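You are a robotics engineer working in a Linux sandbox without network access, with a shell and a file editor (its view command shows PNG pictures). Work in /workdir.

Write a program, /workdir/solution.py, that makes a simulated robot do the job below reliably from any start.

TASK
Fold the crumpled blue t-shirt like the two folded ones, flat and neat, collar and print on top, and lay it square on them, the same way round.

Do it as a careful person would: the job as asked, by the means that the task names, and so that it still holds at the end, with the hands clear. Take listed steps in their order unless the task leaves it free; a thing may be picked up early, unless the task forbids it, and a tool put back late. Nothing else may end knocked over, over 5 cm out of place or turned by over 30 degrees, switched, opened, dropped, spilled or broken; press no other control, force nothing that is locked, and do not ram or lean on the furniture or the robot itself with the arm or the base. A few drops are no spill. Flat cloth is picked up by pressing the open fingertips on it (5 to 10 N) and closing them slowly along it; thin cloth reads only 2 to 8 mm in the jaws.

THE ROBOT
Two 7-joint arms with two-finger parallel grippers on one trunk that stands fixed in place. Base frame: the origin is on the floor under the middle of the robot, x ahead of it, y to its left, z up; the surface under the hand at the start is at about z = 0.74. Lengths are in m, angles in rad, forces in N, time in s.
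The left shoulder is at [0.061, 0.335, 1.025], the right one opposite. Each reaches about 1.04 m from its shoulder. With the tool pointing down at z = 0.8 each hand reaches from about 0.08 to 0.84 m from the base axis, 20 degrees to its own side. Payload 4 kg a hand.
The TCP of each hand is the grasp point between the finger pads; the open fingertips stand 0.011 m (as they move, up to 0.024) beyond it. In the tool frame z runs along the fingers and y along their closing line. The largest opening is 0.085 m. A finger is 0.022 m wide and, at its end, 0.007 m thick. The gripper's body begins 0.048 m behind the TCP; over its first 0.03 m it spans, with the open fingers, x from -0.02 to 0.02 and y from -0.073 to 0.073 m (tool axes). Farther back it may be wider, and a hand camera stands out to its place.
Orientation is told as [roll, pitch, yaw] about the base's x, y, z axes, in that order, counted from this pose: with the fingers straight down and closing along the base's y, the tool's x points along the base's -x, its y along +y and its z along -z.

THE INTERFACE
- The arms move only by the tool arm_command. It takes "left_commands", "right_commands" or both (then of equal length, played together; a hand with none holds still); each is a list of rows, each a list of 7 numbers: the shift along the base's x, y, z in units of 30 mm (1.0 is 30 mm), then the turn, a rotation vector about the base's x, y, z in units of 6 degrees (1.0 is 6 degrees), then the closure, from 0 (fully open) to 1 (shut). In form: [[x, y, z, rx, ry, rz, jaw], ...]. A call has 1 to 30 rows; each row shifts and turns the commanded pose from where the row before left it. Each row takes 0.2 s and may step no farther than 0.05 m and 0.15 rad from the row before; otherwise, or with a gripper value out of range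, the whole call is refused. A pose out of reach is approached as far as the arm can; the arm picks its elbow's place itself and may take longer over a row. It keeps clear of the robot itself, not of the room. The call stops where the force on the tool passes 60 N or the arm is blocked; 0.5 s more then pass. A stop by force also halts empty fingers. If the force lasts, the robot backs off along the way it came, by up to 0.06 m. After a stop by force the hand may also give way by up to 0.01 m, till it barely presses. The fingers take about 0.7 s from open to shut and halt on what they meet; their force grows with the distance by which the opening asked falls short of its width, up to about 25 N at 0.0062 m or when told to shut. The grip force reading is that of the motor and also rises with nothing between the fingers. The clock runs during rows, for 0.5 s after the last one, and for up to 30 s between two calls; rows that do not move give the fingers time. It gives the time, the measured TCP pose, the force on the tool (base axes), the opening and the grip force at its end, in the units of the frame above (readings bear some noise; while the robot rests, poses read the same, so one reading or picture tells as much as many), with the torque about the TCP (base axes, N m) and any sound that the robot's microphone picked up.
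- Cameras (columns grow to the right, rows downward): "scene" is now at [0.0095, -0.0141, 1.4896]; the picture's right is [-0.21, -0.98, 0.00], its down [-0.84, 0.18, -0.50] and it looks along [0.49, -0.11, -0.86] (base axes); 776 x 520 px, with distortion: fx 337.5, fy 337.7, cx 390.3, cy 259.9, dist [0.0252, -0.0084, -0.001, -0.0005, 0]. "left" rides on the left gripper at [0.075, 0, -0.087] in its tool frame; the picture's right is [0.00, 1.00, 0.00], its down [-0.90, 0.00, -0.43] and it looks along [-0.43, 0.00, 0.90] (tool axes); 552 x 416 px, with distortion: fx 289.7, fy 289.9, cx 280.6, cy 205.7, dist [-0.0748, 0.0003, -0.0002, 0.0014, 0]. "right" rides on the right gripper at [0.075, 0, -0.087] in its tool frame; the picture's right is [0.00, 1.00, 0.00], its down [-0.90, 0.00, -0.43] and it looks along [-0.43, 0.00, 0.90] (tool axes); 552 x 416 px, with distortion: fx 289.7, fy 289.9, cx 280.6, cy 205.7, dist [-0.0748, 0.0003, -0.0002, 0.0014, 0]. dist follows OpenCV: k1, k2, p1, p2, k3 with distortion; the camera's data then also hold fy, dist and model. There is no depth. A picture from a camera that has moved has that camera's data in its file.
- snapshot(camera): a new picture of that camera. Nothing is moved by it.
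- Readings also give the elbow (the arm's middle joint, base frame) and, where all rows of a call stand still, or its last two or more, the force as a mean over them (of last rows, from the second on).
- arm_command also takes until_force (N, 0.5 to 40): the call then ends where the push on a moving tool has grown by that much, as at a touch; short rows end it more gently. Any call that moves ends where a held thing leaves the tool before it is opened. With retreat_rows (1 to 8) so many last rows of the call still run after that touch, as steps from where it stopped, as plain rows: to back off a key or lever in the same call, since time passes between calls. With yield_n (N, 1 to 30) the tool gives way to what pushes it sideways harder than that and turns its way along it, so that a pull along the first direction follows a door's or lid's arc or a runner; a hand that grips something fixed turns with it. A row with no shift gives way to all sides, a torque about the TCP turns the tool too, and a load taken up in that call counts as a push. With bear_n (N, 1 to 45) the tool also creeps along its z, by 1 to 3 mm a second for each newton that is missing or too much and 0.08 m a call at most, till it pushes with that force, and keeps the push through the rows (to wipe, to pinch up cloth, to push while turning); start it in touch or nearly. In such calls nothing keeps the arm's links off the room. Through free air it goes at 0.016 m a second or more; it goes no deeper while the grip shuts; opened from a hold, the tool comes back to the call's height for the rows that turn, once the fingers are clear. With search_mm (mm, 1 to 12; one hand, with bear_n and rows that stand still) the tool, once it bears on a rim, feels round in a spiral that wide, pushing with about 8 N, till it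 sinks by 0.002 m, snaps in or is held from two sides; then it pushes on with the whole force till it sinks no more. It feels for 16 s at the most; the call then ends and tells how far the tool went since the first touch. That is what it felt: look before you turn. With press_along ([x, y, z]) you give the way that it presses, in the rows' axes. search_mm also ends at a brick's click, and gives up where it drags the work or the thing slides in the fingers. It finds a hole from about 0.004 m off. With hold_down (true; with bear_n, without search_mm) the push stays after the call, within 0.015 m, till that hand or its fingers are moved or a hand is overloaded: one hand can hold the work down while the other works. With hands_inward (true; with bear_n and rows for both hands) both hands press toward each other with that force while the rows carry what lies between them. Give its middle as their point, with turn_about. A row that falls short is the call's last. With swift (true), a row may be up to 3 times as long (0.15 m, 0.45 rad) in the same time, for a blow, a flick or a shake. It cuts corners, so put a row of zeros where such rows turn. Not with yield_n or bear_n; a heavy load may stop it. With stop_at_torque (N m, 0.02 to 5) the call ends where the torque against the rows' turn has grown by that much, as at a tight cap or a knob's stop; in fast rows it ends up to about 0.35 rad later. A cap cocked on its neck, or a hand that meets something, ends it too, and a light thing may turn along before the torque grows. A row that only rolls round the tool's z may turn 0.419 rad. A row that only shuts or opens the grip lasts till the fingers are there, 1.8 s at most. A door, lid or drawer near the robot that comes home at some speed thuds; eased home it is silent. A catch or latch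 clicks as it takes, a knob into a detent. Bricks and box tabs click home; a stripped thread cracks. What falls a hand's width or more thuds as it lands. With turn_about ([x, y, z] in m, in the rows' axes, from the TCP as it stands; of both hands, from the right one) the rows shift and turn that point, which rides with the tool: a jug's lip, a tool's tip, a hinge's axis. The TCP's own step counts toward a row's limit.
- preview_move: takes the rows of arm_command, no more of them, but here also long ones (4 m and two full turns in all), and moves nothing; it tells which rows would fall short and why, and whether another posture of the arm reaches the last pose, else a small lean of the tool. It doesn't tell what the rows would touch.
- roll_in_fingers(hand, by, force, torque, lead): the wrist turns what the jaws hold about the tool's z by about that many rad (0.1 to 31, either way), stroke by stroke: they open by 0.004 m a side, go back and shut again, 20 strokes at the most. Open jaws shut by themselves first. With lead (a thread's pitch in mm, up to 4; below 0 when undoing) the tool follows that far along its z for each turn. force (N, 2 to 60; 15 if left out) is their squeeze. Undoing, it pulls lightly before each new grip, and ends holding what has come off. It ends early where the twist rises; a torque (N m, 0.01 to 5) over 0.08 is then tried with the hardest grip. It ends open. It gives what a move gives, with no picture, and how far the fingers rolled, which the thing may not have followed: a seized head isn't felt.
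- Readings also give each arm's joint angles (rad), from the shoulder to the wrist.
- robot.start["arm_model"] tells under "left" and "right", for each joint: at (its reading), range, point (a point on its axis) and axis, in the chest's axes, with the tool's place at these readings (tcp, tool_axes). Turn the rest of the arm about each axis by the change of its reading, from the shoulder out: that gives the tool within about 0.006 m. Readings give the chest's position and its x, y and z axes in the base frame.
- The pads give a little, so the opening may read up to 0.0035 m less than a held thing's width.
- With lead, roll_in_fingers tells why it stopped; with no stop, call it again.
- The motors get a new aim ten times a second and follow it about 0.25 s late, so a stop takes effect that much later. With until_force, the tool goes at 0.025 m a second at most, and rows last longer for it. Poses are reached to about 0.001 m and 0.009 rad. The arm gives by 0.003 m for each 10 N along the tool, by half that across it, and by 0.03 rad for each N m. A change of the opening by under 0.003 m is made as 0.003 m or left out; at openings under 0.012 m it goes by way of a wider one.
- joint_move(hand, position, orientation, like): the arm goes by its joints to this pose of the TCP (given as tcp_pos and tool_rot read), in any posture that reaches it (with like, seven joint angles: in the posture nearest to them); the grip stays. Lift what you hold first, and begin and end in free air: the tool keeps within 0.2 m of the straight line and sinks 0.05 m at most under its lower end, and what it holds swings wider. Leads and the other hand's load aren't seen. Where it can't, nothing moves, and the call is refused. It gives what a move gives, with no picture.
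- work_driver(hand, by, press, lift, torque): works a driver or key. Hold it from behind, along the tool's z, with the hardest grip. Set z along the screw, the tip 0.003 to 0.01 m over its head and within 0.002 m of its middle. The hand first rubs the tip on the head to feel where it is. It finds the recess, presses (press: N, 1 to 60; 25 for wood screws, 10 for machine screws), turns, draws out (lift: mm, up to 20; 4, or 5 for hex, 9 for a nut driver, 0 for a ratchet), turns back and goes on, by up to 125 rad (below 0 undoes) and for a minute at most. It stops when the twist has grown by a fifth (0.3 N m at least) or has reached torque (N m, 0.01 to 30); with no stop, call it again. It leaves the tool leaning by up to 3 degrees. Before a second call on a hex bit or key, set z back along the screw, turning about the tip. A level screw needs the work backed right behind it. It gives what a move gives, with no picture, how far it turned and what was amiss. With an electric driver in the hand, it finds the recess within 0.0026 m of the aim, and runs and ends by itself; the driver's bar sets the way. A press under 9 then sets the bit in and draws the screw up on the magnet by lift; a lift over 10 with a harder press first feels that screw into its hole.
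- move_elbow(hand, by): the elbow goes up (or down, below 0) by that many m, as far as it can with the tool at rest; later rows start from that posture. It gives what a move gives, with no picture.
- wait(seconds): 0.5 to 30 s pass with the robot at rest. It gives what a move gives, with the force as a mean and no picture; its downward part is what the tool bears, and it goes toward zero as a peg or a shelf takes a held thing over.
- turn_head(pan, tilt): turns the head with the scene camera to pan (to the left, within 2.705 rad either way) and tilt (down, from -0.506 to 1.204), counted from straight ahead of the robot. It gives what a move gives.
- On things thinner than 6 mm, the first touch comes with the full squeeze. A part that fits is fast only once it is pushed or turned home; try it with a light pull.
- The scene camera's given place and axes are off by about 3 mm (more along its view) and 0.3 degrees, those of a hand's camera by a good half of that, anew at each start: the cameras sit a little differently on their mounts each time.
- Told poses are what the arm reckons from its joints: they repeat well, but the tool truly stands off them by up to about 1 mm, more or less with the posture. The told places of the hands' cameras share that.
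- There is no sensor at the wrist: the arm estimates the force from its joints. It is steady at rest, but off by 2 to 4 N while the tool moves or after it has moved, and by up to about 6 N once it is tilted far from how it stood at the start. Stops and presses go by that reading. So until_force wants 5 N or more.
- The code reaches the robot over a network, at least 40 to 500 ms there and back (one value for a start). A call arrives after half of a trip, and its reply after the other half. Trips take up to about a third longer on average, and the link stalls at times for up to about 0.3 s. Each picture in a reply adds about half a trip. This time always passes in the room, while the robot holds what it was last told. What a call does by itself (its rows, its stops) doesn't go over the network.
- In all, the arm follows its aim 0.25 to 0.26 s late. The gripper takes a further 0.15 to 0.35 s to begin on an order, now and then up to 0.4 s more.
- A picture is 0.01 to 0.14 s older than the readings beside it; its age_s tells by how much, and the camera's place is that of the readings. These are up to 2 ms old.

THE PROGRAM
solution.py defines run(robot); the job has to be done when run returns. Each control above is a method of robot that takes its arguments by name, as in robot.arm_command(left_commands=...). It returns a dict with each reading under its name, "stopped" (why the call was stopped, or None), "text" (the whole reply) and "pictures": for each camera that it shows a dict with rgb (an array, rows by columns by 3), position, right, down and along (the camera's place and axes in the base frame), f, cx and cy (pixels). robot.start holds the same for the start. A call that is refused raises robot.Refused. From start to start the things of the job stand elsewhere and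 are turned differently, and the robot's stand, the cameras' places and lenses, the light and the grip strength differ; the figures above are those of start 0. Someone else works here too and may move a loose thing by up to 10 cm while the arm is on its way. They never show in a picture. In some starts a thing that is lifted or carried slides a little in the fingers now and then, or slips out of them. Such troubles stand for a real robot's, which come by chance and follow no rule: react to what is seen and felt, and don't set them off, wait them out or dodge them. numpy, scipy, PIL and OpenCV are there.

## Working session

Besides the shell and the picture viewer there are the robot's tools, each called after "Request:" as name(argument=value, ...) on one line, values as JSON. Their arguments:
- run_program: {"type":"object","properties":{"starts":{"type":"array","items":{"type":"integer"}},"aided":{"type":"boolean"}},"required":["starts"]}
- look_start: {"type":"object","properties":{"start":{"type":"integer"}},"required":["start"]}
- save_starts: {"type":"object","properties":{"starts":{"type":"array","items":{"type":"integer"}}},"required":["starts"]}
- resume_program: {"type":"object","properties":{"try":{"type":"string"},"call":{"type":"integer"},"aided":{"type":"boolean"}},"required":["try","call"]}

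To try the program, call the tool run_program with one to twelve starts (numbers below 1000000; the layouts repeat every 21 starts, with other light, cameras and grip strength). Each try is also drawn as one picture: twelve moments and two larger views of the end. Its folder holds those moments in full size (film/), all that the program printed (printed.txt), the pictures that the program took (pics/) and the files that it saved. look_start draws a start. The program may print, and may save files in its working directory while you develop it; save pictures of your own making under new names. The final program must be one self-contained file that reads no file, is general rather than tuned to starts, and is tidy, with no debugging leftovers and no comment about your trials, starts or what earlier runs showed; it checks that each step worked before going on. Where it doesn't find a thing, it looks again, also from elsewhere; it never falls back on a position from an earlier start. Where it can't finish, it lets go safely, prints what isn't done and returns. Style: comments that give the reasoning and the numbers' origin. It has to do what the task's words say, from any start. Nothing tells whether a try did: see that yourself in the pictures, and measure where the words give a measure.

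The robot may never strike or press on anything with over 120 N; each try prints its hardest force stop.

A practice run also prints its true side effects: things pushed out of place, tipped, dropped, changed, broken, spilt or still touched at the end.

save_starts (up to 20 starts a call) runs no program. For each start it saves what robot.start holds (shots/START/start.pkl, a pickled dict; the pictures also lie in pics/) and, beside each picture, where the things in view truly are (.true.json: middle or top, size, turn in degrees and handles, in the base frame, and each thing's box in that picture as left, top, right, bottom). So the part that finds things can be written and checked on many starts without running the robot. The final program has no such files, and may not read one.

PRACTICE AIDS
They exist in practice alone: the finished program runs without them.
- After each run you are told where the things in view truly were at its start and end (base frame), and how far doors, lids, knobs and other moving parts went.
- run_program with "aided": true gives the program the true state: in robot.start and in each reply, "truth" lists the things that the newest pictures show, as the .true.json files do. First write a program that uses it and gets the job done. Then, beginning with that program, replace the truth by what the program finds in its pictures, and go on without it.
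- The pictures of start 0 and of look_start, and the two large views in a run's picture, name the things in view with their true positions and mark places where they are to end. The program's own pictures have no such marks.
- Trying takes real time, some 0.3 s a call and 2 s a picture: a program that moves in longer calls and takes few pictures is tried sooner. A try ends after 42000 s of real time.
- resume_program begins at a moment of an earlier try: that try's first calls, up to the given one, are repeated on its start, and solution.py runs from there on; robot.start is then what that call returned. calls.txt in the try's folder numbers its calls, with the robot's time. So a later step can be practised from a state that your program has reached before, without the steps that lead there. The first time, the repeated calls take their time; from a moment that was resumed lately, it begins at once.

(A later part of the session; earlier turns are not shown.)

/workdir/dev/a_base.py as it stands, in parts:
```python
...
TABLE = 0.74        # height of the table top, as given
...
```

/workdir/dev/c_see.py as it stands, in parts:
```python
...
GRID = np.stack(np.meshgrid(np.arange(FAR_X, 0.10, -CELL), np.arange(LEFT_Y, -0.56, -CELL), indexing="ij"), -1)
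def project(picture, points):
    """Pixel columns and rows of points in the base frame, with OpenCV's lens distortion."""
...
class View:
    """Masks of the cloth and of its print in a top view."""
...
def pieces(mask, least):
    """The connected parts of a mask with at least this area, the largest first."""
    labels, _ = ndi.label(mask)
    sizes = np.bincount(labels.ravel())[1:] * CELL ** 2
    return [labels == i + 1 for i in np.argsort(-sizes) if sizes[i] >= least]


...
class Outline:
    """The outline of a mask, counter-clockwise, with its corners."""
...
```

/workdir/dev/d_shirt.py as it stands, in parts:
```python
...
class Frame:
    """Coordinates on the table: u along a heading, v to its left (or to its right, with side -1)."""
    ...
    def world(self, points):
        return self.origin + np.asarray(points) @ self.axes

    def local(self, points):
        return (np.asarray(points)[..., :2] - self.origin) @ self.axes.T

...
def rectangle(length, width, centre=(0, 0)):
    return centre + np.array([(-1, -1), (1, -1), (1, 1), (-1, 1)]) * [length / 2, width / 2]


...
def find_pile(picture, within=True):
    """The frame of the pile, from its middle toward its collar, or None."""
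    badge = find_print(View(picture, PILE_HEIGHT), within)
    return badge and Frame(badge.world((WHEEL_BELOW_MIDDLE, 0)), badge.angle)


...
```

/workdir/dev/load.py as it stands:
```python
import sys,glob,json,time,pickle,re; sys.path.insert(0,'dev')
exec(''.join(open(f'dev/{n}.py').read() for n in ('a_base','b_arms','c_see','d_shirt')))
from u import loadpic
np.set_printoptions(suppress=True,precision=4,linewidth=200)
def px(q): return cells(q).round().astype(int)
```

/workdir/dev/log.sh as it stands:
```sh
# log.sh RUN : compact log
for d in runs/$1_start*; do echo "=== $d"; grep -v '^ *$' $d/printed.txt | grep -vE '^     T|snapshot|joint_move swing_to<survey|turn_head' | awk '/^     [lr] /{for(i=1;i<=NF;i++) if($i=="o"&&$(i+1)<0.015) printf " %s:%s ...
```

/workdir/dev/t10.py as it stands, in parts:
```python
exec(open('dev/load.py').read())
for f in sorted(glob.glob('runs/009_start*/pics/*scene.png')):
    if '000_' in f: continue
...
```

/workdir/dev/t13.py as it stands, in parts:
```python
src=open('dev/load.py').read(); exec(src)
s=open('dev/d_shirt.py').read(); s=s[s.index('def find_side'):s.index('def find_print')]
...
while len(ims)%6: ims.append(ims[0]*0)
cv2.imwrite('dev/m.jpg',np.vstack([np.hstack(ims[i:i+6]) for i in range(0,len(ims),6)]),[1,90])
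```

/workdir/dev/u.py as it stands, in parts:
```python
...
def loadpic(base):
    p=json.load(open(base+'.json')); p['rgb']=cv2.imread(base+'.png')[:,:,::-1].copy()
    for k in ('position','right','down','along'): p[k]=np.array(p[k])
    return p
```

View /workdir/dev/m1.jpg

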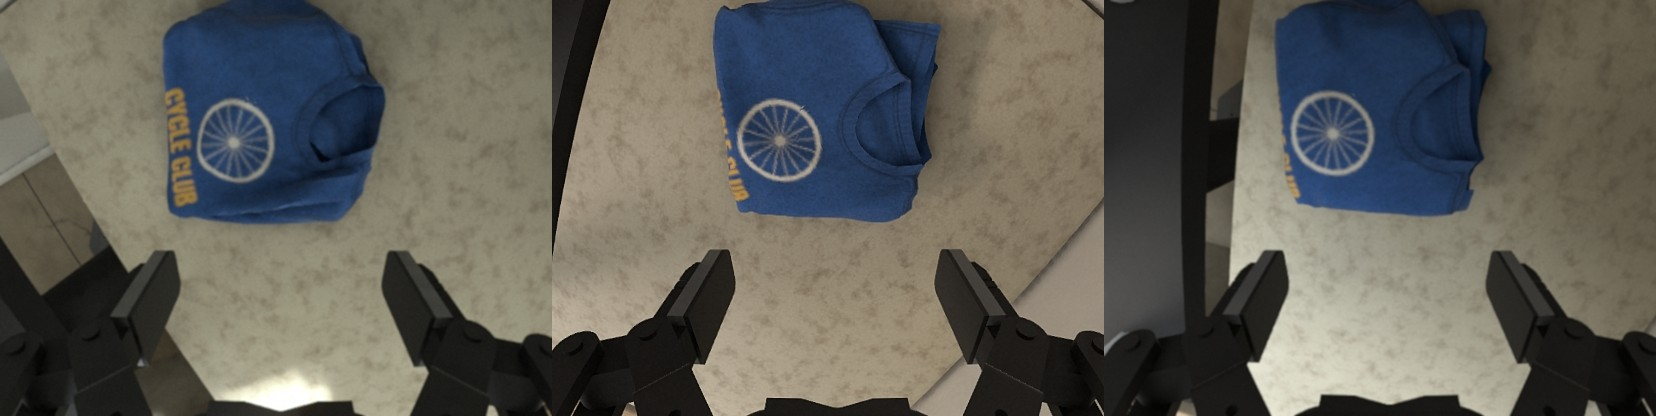

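```bash
cd /workdir; cat > dev/fin.py <<'E'
"""For each run folder: open shirt, strip, and the end on the pile (hand camera, scene camera), with the truth in the pile's frame."""
exec(open('dev/load.py').read())
import ast
def crop(p,frame,h,size,res,bright=True):
    n=(np.array(size)/res).astype(int); U,V=np.meshgrid((n[0]/2-np.arange(n[0]))*res,(n[1]/2-np.arange(n[1]))*res,indexing='ij')
    P=frame.world(np.stack([U,V],-1)); c,r=project(p,np.dstack([P,np.full(U.shape,TABLE+h)]))
    im=cv2.remap(p['rgb'],c.astype('f4'),r.astype('f4'),cv2.INTER_CUBIC)[:,:,::-1]
    g=max(np.percentile(im[...,0],80),1); return np.clip((im/g)**0.8*200,0,255).astype('u1').copy()
rows=[]
for d in sorted(sum([glob.glob(f'runs/{a}*') for a in sys.argv[1:]],[])):
    txt=open(d+'/printed.txt').read(); pics=sorted(glob.glob(d+'/pics/*scene.png'))
    pile=find_pile(loadpic(pics[1][:-4]),GRID[...,1]>0.05)
    T=re.findall(r"T pile (\[.*?\]) (\S+)",txt); ims=[]
    if T:
        c,yaw=max([(ast.literal_eval(a),float(b)) for a,b in T[-2:]],key=lambda t:t[0][2]); true=Frame(c[:2],np.radians(yaw+90))
        m=re.findall(r"T (\[\[.*?\]\]) (\[.*?\]) (\S+) (\S+) box (.*)",txt)[-1]
        box=true.local(np.array(ast.literal_eval(m[4]))); own=np.array(ast.literal_eval(m[0]))
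        print(d[5:],'seen pile',true.local(pile.origin).round(3),'top',m[3],'neck',true.local(np.array(ast.literal_eval(m[1]))).round(3),'box',box.round(3).tolist(),'own',np.c_[true.local(own),own[:,2]-0.782].round(3).tolist())
        pile=true
    flat=strip=None
    for f in pics[2:]:
        p=loadpic(f[:-4]); v=View(p,0.005); ps=pieces(v.cloth&(GRID[...,1]<0.07)&(GRID[...,1]>-0.53),0.03)
        if not ps: continue
        o=Outline(ps[0]); ext=np.ptp(o.points,axis=0)
        if o.area>0.112: flat=(p,o)
        if 0.06<o.area<0.1 and ext[0]>0.39 and ext[1]<0.27: strip=(p,o)
    ims.append(crop(flat[0],Frame(flat[1].centre,0),0.005,(0.56,0.56),0.0014) if flat else np.zeros((400,400,3),'u1'))
    ims.append(crop(strip[0],Frame(strip[1].centre,0),0.01,(0.5,0.3),0.00125) if strip else np.zeros((400,240,3),'u1'))
    hand=sorted(glob.glob(d+'/pics/*left.png'))[-1]
    for f in (hand,pics[-1]):
        im=crop(loadpic(f[:-4]),pile,0.06,(0.32,0.32),0.0008)
        cv2.rectangle(im,(200-118,200-143),(200+118,200+143),(0,0,255),1); ims.append(im)
    row=np.hstack([cv2.resize(i,(i.shape[1]*400//i.shape[0],400)) for i in ims]); cv2.putText(row,d[5:],(4,14),0,0.5,(0,0,255)); rows.append(row)
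W=max(r.shape[1] for r in rows); cv2.imwrite('dev/m.jpg',np.vstack([np.pad(r,((0,0),(0,W-r.shape[1]),(0,0))) for r in rows]),[1,88])
E
python3 dev/fin.py 014; grep -h '^body\|^strip' runs/014_start{10,16,9}/printed.txt | cut -c1-300
```

```text
014_start10 seen pile [0.    0.003] top 0.821 neck [ 0.079 -0.012] box [[0.07, -0.118], [0.105, 0.089], [-0.117, 0.122], [-0.124, -0.102]] own [[0.102, 0.077, 0.007], [0.063, -0.082, 0.007], [0.037, 0.005, 0.005], [-0.008, 0.07, 0.006]]
014_start16 seen pile [-0.004 -0.001] top 0.819 neck [0.107 0.019] box [[0.078, 0.103], [-0.112, 0.114], [-0.133, -0.095], [0.071, -0.105]] own [[0.07, 0.102, -0.014], [0.073, -0.071, 0.001], [0.053, -0.001, 0.006], [0.01, 0.143, -0.041]]
014_start5 seen pile [-0.002  0.003] top 0.765 neck [-0.039 -0.349] box [[0.191, -0.233], [-0.02, -0.304], [-0.132, -0.6], [0.109, -0.734]] own [[0.088, -0.721, -0.025], [-0.011, -0.502, -0.036], [0.178, -0.232, -0.031], [-0.132, -0.588, -0.036]]
014_start9 seen pile [0.007 0.003] top 0.814 neck [ 0.085 -0.001] box [[0.09, -0.111], [0.093, 0.112], [-0.115, 0.102], [-0.113, -0.099]] own [[0.096, 0.098, -0.034], [0.088, -0.094, 0.009], [0.03, 0.028, 0.005], [0.012, 0.097, -0.002]]
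strip [ 0.712 -0.019] -91.2 [ 0.108  0.11   0.106  0.106  0.105  0.103  0.109  0.116  0.098 -0.116 -0.122 -0.112 -0.1   -0.083 -0.081 -0.109 -0.126 -0.132] hem -0.056 wheel [0.265 0.091] 29.0 area 0.0896
body 1 [0.43  0.049] -74.4 seen [ 0.069  0.021  0.321  2.1   -0.088] error 23.6 area 0.1234
body 1 [0.417 0.048] -68.4 seen [ 0.087  0.014  0.321  2.1   -0.088] error 27.5 area 0.1234
body -1 [0.496 0.03 ] -85.6 seen [ 0.03   0.06   0.35   1.662 -0.068] error 13.3 area 0.1234
body -1 [0.483 0.024] -80.5 seen [ 0.01   0.046  0.35   1.662 -0.068] error 8.1 area 0.1234
strip [ 0.375 -0.085] -0.8 [ 0.092  0.097  0.101  0.103  0.104  0.1    0.101  0.099  0.097 -0.094 -0.097 -0.099 -0.101 -0.102 -0.102 -0.102 -0.101 -0.101] hem -0.03 wheel [ 0.28  -0.025] 11.1 area 0.0839
body 1 [0.565 0.031] -75.7 seen [ 0.019  0.021  0.353  1.813 -0.073] error 4.9 area 0.1294
body 1 [0.554 0.025] -69.2 seen [ 0.025  0.038  0.353  1.813 -0.073] error 8.0 area 0.1294
body -1 [0.6   0.035] -79.6 seen [ 0.01   0.018  0.356  1.676 -0.091] error 1.4 area 0.1294
body -1 [0.589 0.032] -74.4 seen [ 0.015  0.028  0.356  1.676 -0.091] error 2.7 area 0.1294
strip [ 0.417 -0.107] -1.3 [ 0.089  0.098  0.1    0.101  0.098  0.094  0.091  0.088  0.087 -0.098 -0.095 -0.096 -0.093 -0.095 -0.094 -0.093 -0.092 -0.09 ] hem -0.012 wheel [ 0.292 -0.014] 2.2 area 0.0794
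strip [ 0.701 -0.025] -88.8 [ 0.123  0.12   0.113  0.116  0.108  0.108  0.102  0.103  0.097 -0.126 -0.134 -0.121 -0.108 -0.093 -0.082 -0.098 -0.113 -0.12 ] hem -0.056 wheel [0.277 0.094] 25.3 area 0.0915
body 1 [0.463 0.033] -77.0 seen [ 0.035  0.006  0.343  1.682 -0.077] error 4.2 area 0.1337
body 1 [0.452 0.022] -72.0 seen [ 0.022  0.027  0.343  1.682 -0.077] error 4.8 area 0.1337
body -1 [0.487 0.021] -81.0 seen [ 0.005  0.024  0.357  1.612 -0.085] error 1.7 area 0.1337
body -1 [0.472 0.028] -75.4 seen [ 0.014  0.015  0.357  1.612 -0.085] error 1.0 area 0.1337
strip [ 0.393 -0.07 ] -1.3 [ 0.097  0.102  0.106  0.105  0.095  0.099  0.097  0.096  0.095 -0.102 -0.101 -0.1   -0.101 -0.101 -0.1   -0.099 -0.098 -0.096] hem -0.023 wheel [ 0.279 -0.022] 6.0 area 0.0853
```

View /workdir/dev/m.jpg

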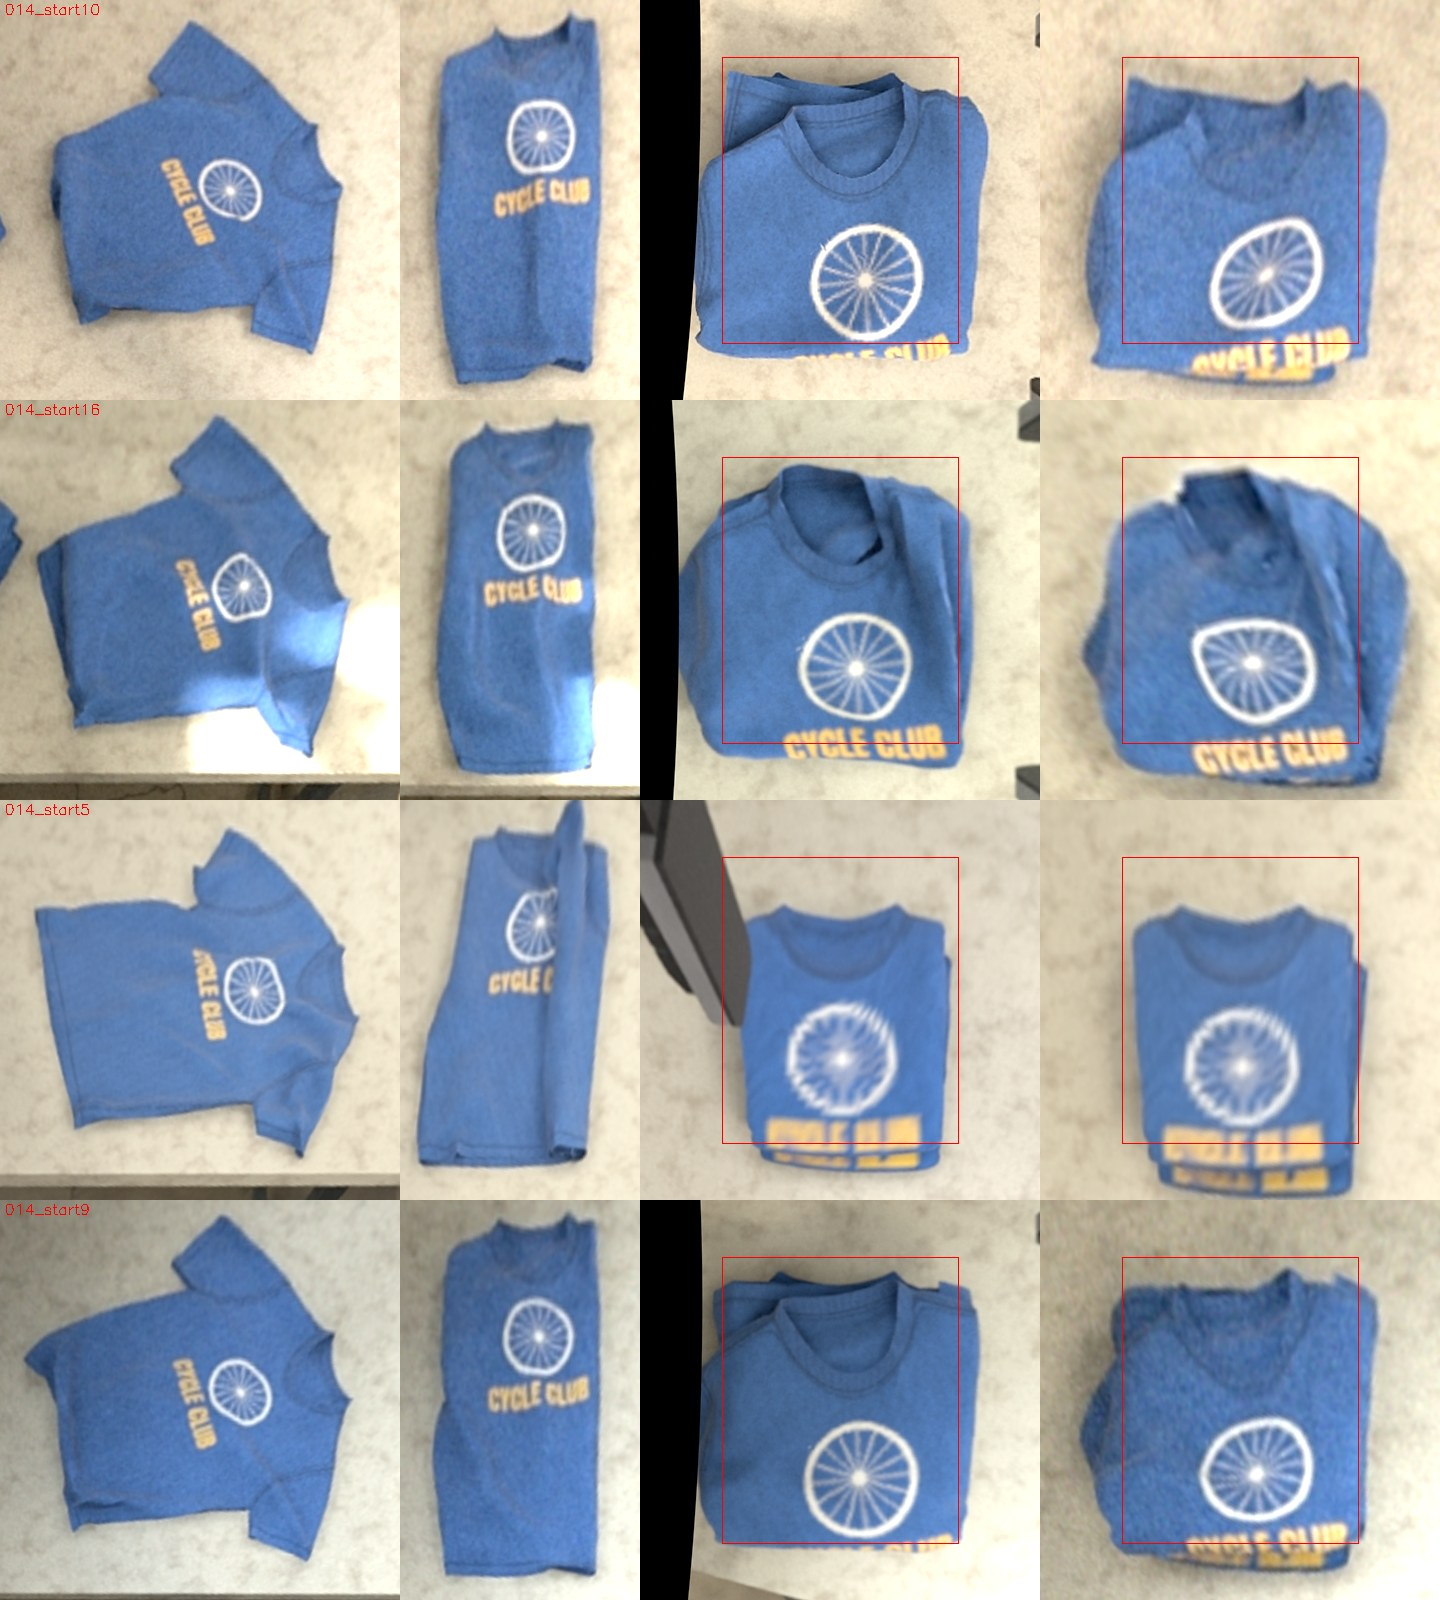

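```bash
cd /workdir; ls dev; wc -l dev/*.py; cat dev/a_base.py dev/b_arms.py
```

```text
a.png
a_base.py
b_arms.py
c_see.py
d_shirt.py
e_job.py
fake.py
fake2.py
fin.py
kin.pkl
kin.py
lib0.py
lib1.py
load.py
log.sh
m.jpg
m1.jpg
m2.jpg
mk.sh
mont.py
old_d_shirt_012.py
old_e_job_007.py
old_e_job_009.py
old_e_job_012.py
p1.py
t1.py
t10.py
t11.py
t12.py
t13.py
t2.py
t3.py
t4.py
t5.py
t6.py
t7.py
t8.py
t9.py
top.log
tops.py
u.py
x6.py
y_air.py
y_resume.py
z_debug.py
    56 dev/a_base.py
   177 dev/b_arms.py
   123 dev/c_see.py
   169 dev/d_shirt.py
   304 dev/e_job.py
    48 dev/fake.py
    41 dev/fake2.py
    34 dev/fin.py
    27 dev/kin.py
    51 dev/lib0.py
   125 dev/lib1.py
     5 dev/load.py
    11 dev/mont.py
   147 dev/old_d_shirt_012.py
   333 dev/old_e_job_007.py
   296 dev/old_e_job_009.py
   285 dev/old_e_job_012.py
    72 dev/p1.py
    24 dev/t1.py
     9 dev/t10.py
    13 dev/t11.py
    14 dev/t12.py
    17 dev/t13.py
    18 dev/t2.py
    20 dev/t3.py
    10 dev/t4.py
    16 dev/t5.py
    21 dev/t6.py
    28 dev/t7.py
    19 dev/t8.py
     6 dev/t9.py
    10 dev/tops.py
    27 dev/u.py
    97 dev/x6.py
    30 dev/y_air.py
    41 dev/y_resume.py
    33 dev/z_debug.py
  2757 total
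"""Folds the crumpled blue t-shirt and lays it on the pile of folded ones."""
import collections
import itertools

import cv2
import numpy as np
from scipy import ndimage as ndi
from scipy.spatial import cKDTree
from scipy.spatial.distance import cdist
from scipy.spatial.transform import Rotation

HANDS = ("left", "right")
TABLE = 0.74        # height of the table top, as given


# ---------------------------------------------------------------- plane geometry

def unit(v):
    return np.asarray(v, float) / np.linalg.norm(v)


def dist(a, b):
    return np.linalg.norm(np.asarray(a, float) - b, axis=-1)


def heading(v):
    return np.arctan2(v[1], v[0])


def toward(angle):
    return np.array([np.cos(angle), np.sin(angle)])


def wrap(angle):
    return (angle + np.pi) % (2 * np.pi) - np.pi


def leftward(v):
    return np.array([-v[1], v[0]])


def above(xy, height):
    return np.array([xy[0], xy[1], TABLE + height])


def resample(line, step):
    """Points at equal steps along a polyline."""
    line = np.asarray(line, float)
    run = np.r_[0, np.cumsum(dist(line[1:], line[:-1]))]
    at = np.arange(0, run[-1], step)
    return np.stack([np.interp(at, run, line[:, 0]), np.interp(at, run, line[:, 1])], 1)


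def other(hand):
    return HANDS[1 - HANDS.index(hand)]


# ---------------------------------------------------------------- the arms

SHOULDER_AT = {"left": np.array([0.061, 0.335, 1.025]), "right": np.array([0.061, -0.335, 1.025])}
UPPER_ARM, FOREARM = 0.421, 0.314       # link lengths, from robot.start["arm_model"]
TIP = 0.024                             # the shut fingertips stand this far beyond the TCP
WRIST = 0.3095 + TIP                    # from the fingertips to the wrist's centre
JAWS = 0.085                            # largest opening
TOOL_DOWN = Rotation.from_matrix(np.diag([-1.0, 1.0, -1.0]))
# Balls that cover a hand: distance behind the fingertips, offset to the camera's side, radius.
HAND_BALLS = np.array([(0.03, 0, 0.02), (0.09, 0, 0.045), (0.16, 0, 0.045), (0.24, 0, 0.05),
                       (WRIST, 0, 0.055), (0.111, 0.075, 0.025), (0.19, 0.055, 0.04)])
BALL_RADII = np.r_[HAND_BALLS[:, 2], 0.05, 0.05, 0.06, 0.065, 0.065]


def tool_rotation(stance):
    """The tool's rotation for a stance [lean x, lean y, facing], or for an array of them.

    The hand starts upright, its camera toward the heading "facing" and its fingers closing across
    that; the fingers then swing toward the lean vector by its length in rad. With the lean along
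    the facing both fingertips stay level, so such a hand can pinch on the table.
    """
    x, y, facing = np.moveaxis(np.asarray(stance, float), -1, 0)
    return (Rotation.from_rotvec(np.stack([y, -x, 0 * x], -1))
            * Rotation.from_rotvec(np.stack([0 * x, 0 * x, facing + np.pi], -1)) * TOOL_DOWN)


def postures(hand, tip, stances):
    """For an array of stances: the balls that cover the arm (elbow up), and how strained it is."""
    axes = tool_rotation(stances).as_matrix()
    x, z = axes[:, :, 0], axes[:, :, 2]
    balls = tip - HAND_BALLS[:, :1] * z[:, None] + HAND_BALLS[:, 1:2] * x[:, None]
    wrist = tip - WRIST * z
    length = dist(wrist, SHOULDER_AT[hand])[:, None]
    line = (wrist - SHOULDER_AT[hand]) / length
    up = np.array([0, 0, 1.0]) - line * line[:, 2:]
    foot = (UPPER_ARM ** 2 - FOREARM ** 2 + length ** 2) / (2 * length)
    rise = np.sqrt(np.maximum(UPPER_ARM ** 2 - foot ** 2, 0))
    elbow = SHOULDER_AT[hand] + foot * line + rise * up / dist(up, 0)[:, None]
    forearm = wrist[:, None] + np.array([0.33, 0.67, 1.0])[:, None] * (elbow - wrist)[:, None]
    upper_arm = elbow[:, None] + np.array([0.25, 0.5])[:, None] * (SHOULDER_AT[hand] - elbow)[:, None]
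    along, outward = (wrist - elbow) / FOREARM, toward(heading(line.T))
    bend = np.arccos(np.clip(np.sum(along * z, -1), -1, 1))
    droop = np.sum(np.cross(along, z)[:, :2] * leftward(outward).T, 1)
    forward = np.sum((elbow - SHOULDER_AT[hand])[:, :2] * outward.T, 1)
    # The arm is straight at 0.735 m and folded at 0.24 m, and its wrist bends by 2.04 rad at most.
    # A wrist that bends upward has to flip over. An upright upper arm or a wrist near the chest
    # lets the elbow swing about, and the left one has to keep off the wall at the table's left edge.
    excess = ((length[:, 0] - 0.69) / 0.02, (0.29 - length[:, 0]) / 0.02, (bend - 1.75) / 0.1, (0.25 - droop) / 0.1,
              (0.16 - forward) / 0.04, (0.32 - wrist[:, 0]) / 0.04, (wrist[:, 1] - 0.26) / 0.03)
    return np.concatenate([balls, forearm, upper_arm], 1), sum(np.maximum(e, 0) ** 2 for e in excess)


def choose_stances(poses, tips, facings, wall, level=False, free=False, lean=(0, 0)):
    """Stances for the hands in tips: within reach, clear of each other and little changed.

    A level hand leans only along its facing; any other leans as it needs, by preference as in
    lean. With free, the facing of a level hand is no more than a wish.
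    """
    options = {}
    for hand in HANDS:
        now = poses[hand]
        if hand not in tips:
            options[hand] = now[None, 3:6], postures(hand, now[:3], now[None, 3:6])[0], np.zeros(1)
            continue
        tip = np.asarray(tips[hand], float)
        if level:
            radial = heading(tip - SHOULDER_AT[hand])
            choices = radial + np.arange(-1.9, 1.91, 0.06) if free else [facings[hand]]
            # Leaning back by more than 0.42 rad would bring the hand's camera near the table.
            facing, size = (a.ravel() for a in np.meshgrid(choices, np.arange(-0.42, 1.2, 0.06)))
            stances = np.c_[(size * toward(facing)).T, facing]
            # The fingers are alike, so a facing half a turn off does as well.
            cost = 0.8 * np.sin(facing - facings[hand]) ** 2 + 0.1 * (facing - radial) ** 2 + size ** 2
        else:
            leans = np.mgrid[-0.72:1.45:0.08, -1.12:1.13:0.08].reshape(2, -1).T
            stances = np.c_[leans, np.full(len(leans), facings[hand])]
            cost = dist(leans, lean) ** 2 + 0.5 * dist(leans, now[3:5]) ** 2
        balls, strain = postures(hand, tip, stances)
        strain += (np.maximum((balls[..., 0] + BALL_RADII).max(1) - wall + 0.03, 0) / 0.01) ** 2
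        best = np.argsort(cost + strain)[:200]
        options[hand] = stances[best], balls[best], (cost + strain)[best]
    a, b = (options[hand][1].reshape(-1, 3) for hand in HANDS)
    count = len(BALL_RADII)
    apart = cdist(a, b).reshape(-1, count, len(b) // count, count) - BALL_RADII[:, None, None] - BALL_RADII
    crowding = (np.maximum(0.055 - apart.min((1, 3)), 0) / 0.02) ** 2
    cost = options["left"][2][:, None] + options["right"][2] + crowding
    picks = np.unravel_index(np.argmin(cost), cost.shape)
    return {hand: options[hand][0][i] for hand, i in zip(HANDS, picks) if hand in tips}


class Arms:
    """Keeps each hand's commanded pose as [fingertips x, y, z, lean x, lean y, facing, opening].

    Moves are queued with to() and by() and then played in as few calls as possible by run().
    """

    def __init__(self, robot):
        self.robot, self.reading, self.wall = robot, robot.start, np.inf
        self.pose, self.rotation, self.queue, self.used = {}, {}, [], set()
        for hand in HANDS:
            self.sync(hand, self.opening(hand) if self.opening(hand) > 0.015 else 0.0)

    def opening(self, hand):
        return self.reading[hand + "_opening"]

    def measured(self, hand):
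        rotation = Rotation.from_euler("xyz", self.reading[hand + "_tool_rot"]) * TOOL_DOWN
        return self.reading[hand + "_tcp_pos"] + rotation.apply([0, 0, TIP]), rotation

    def sync(self, hand, opening):
        """Takes the measured pose as the commanded one, as the robot does after a stop."""
        tip, rotation = self.measured(hand)
        x, _, z = rotation.as_matrix().T
        lean = np.arccos(np.clip(-z[2], -1, 1)) * toward(heading(z))
        facing = heading(Rotation.from_rotvec([-lean[1], lean[0], 0]).apply(x))
        self.pose[hand], self.rotation[hand] = np.r_[tip, lean, facing, opening], rotation

    def last(self):
        return self.queue[-1] if self.queue else self.pose

    def tip(self, hand):
        return self.last()[hand][:3].copy()

    def to(self, tips, speed=0.3, rows=None, opening=None, stances=None, turn=0.0, lean=(0, 0)):
        """Queues a straight move of the fingertips, in which the hands' facings change by turn."""
        start = self.last()
        stances = stances or choose_stances(start, tips, {h: start[h][5] + turn for h in tips}, self.wall, lean=lean)
        goals = {h: np.r_[tips[h], stances[h], start[h][6] if opening is None else opening] for h in tips}
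        if rows is None:
            # A row takes 0.2 s; it may turn 0.15 rad, or more if the call is swift (over 0.25 m/s).
            angle = max(dist(goals[h][3:6], start[h][3:6]) for h in tips)
            length = max(dist(goals[h][:3], start[h][:3]) for h in tips) + TIP * angle
            rows = int(np.ceil(max(length / (0.2 * speed), angle / max(0.14, 0.5 * speed), 1)))
        for part in np.arange(1, rows + 1) / rows:
            self.queue.append({h: start[h] + part * (goals.get(h, start[h]) - start[h]) for h in HANDS})
        self.used |= set(tips)

    def by(self, hands, shift, speed=0.3, rows=None, opening=None):
        """Queues the same shift for these hands, with their stances kept."""
        self.to({h: self.tip(h) + shift for h in hands}, speed, rows, opening,
                {h: self.last()[h][3:6] for h in hands})

    def run(self, **options):
        """Plays the queue. False if the robot stopped or fell short; the rest is then dropped."""
        queue, hands, self.queue, self.used = self.queue, self.used, [], set()
        for first in range(0, len(queue), 30):
            rows = {hand: [] for hand in hands}
            for poses in queue[first:first + 30]:
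                for hand in hands:
                    pose, rotation = poses[hand], tool_rotation(poses[hand][3:6])
                    shift = (pose[:3] - rotation.apply([0, 0, TIP])
                             - self.pose[hand][:3] + self.rotation[hand].apply([0, 0, TIP]))
                    turn = (rotation * self.rotation[hand].inv()).as_rotvec()
                    closure = np.clip(1 - pose[6] / JAWS, 0, 1)
                    rows[hand].append(np.r_[shift / 0.03, turn / np.radians(6), closure].round(6).tolist())
                    self.pose[hand], self.rotation[hand] = pose, rotation
            steps = np.vstack(list(rows.values()))
            swift = dist(steps[:, :3], 0).max() * 0.03 > 0.0495 or dist(steps[:, 3:6], 0).max() > 1.42
            self.reading = self.robot.arm_command(**{h + "_commands": r for h, r in rows.items()},
                                                  **(dict(options, swift=True) if swift else options))
            astray = [h for h in hands
                      if self.reading["stopped"] or dist(self.measured(h)[0], self.pose[h][:3]) > 0.015]
            for hand in astray:
                self.sync(hand, self.pose[hand][6])
            if astray:
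                return False
        return True

    def swing_to(self, hand, tip, stance, joints):
        """Goes by the joints to a pose, in the posture nearest to these joint angles."""
        rotation = tool_rotation(stance)
        self.reading = self.robot.joint_move(
            hand=hand, position=(tip - rotation.apply([0, 0, TIP])).tolist(),
            orientation=(rotation * TOOL_DOWN.inv()).as_euler("xyz").tolist(), like=joints)
        self.sync(hand, self.pose[hand][6])
```

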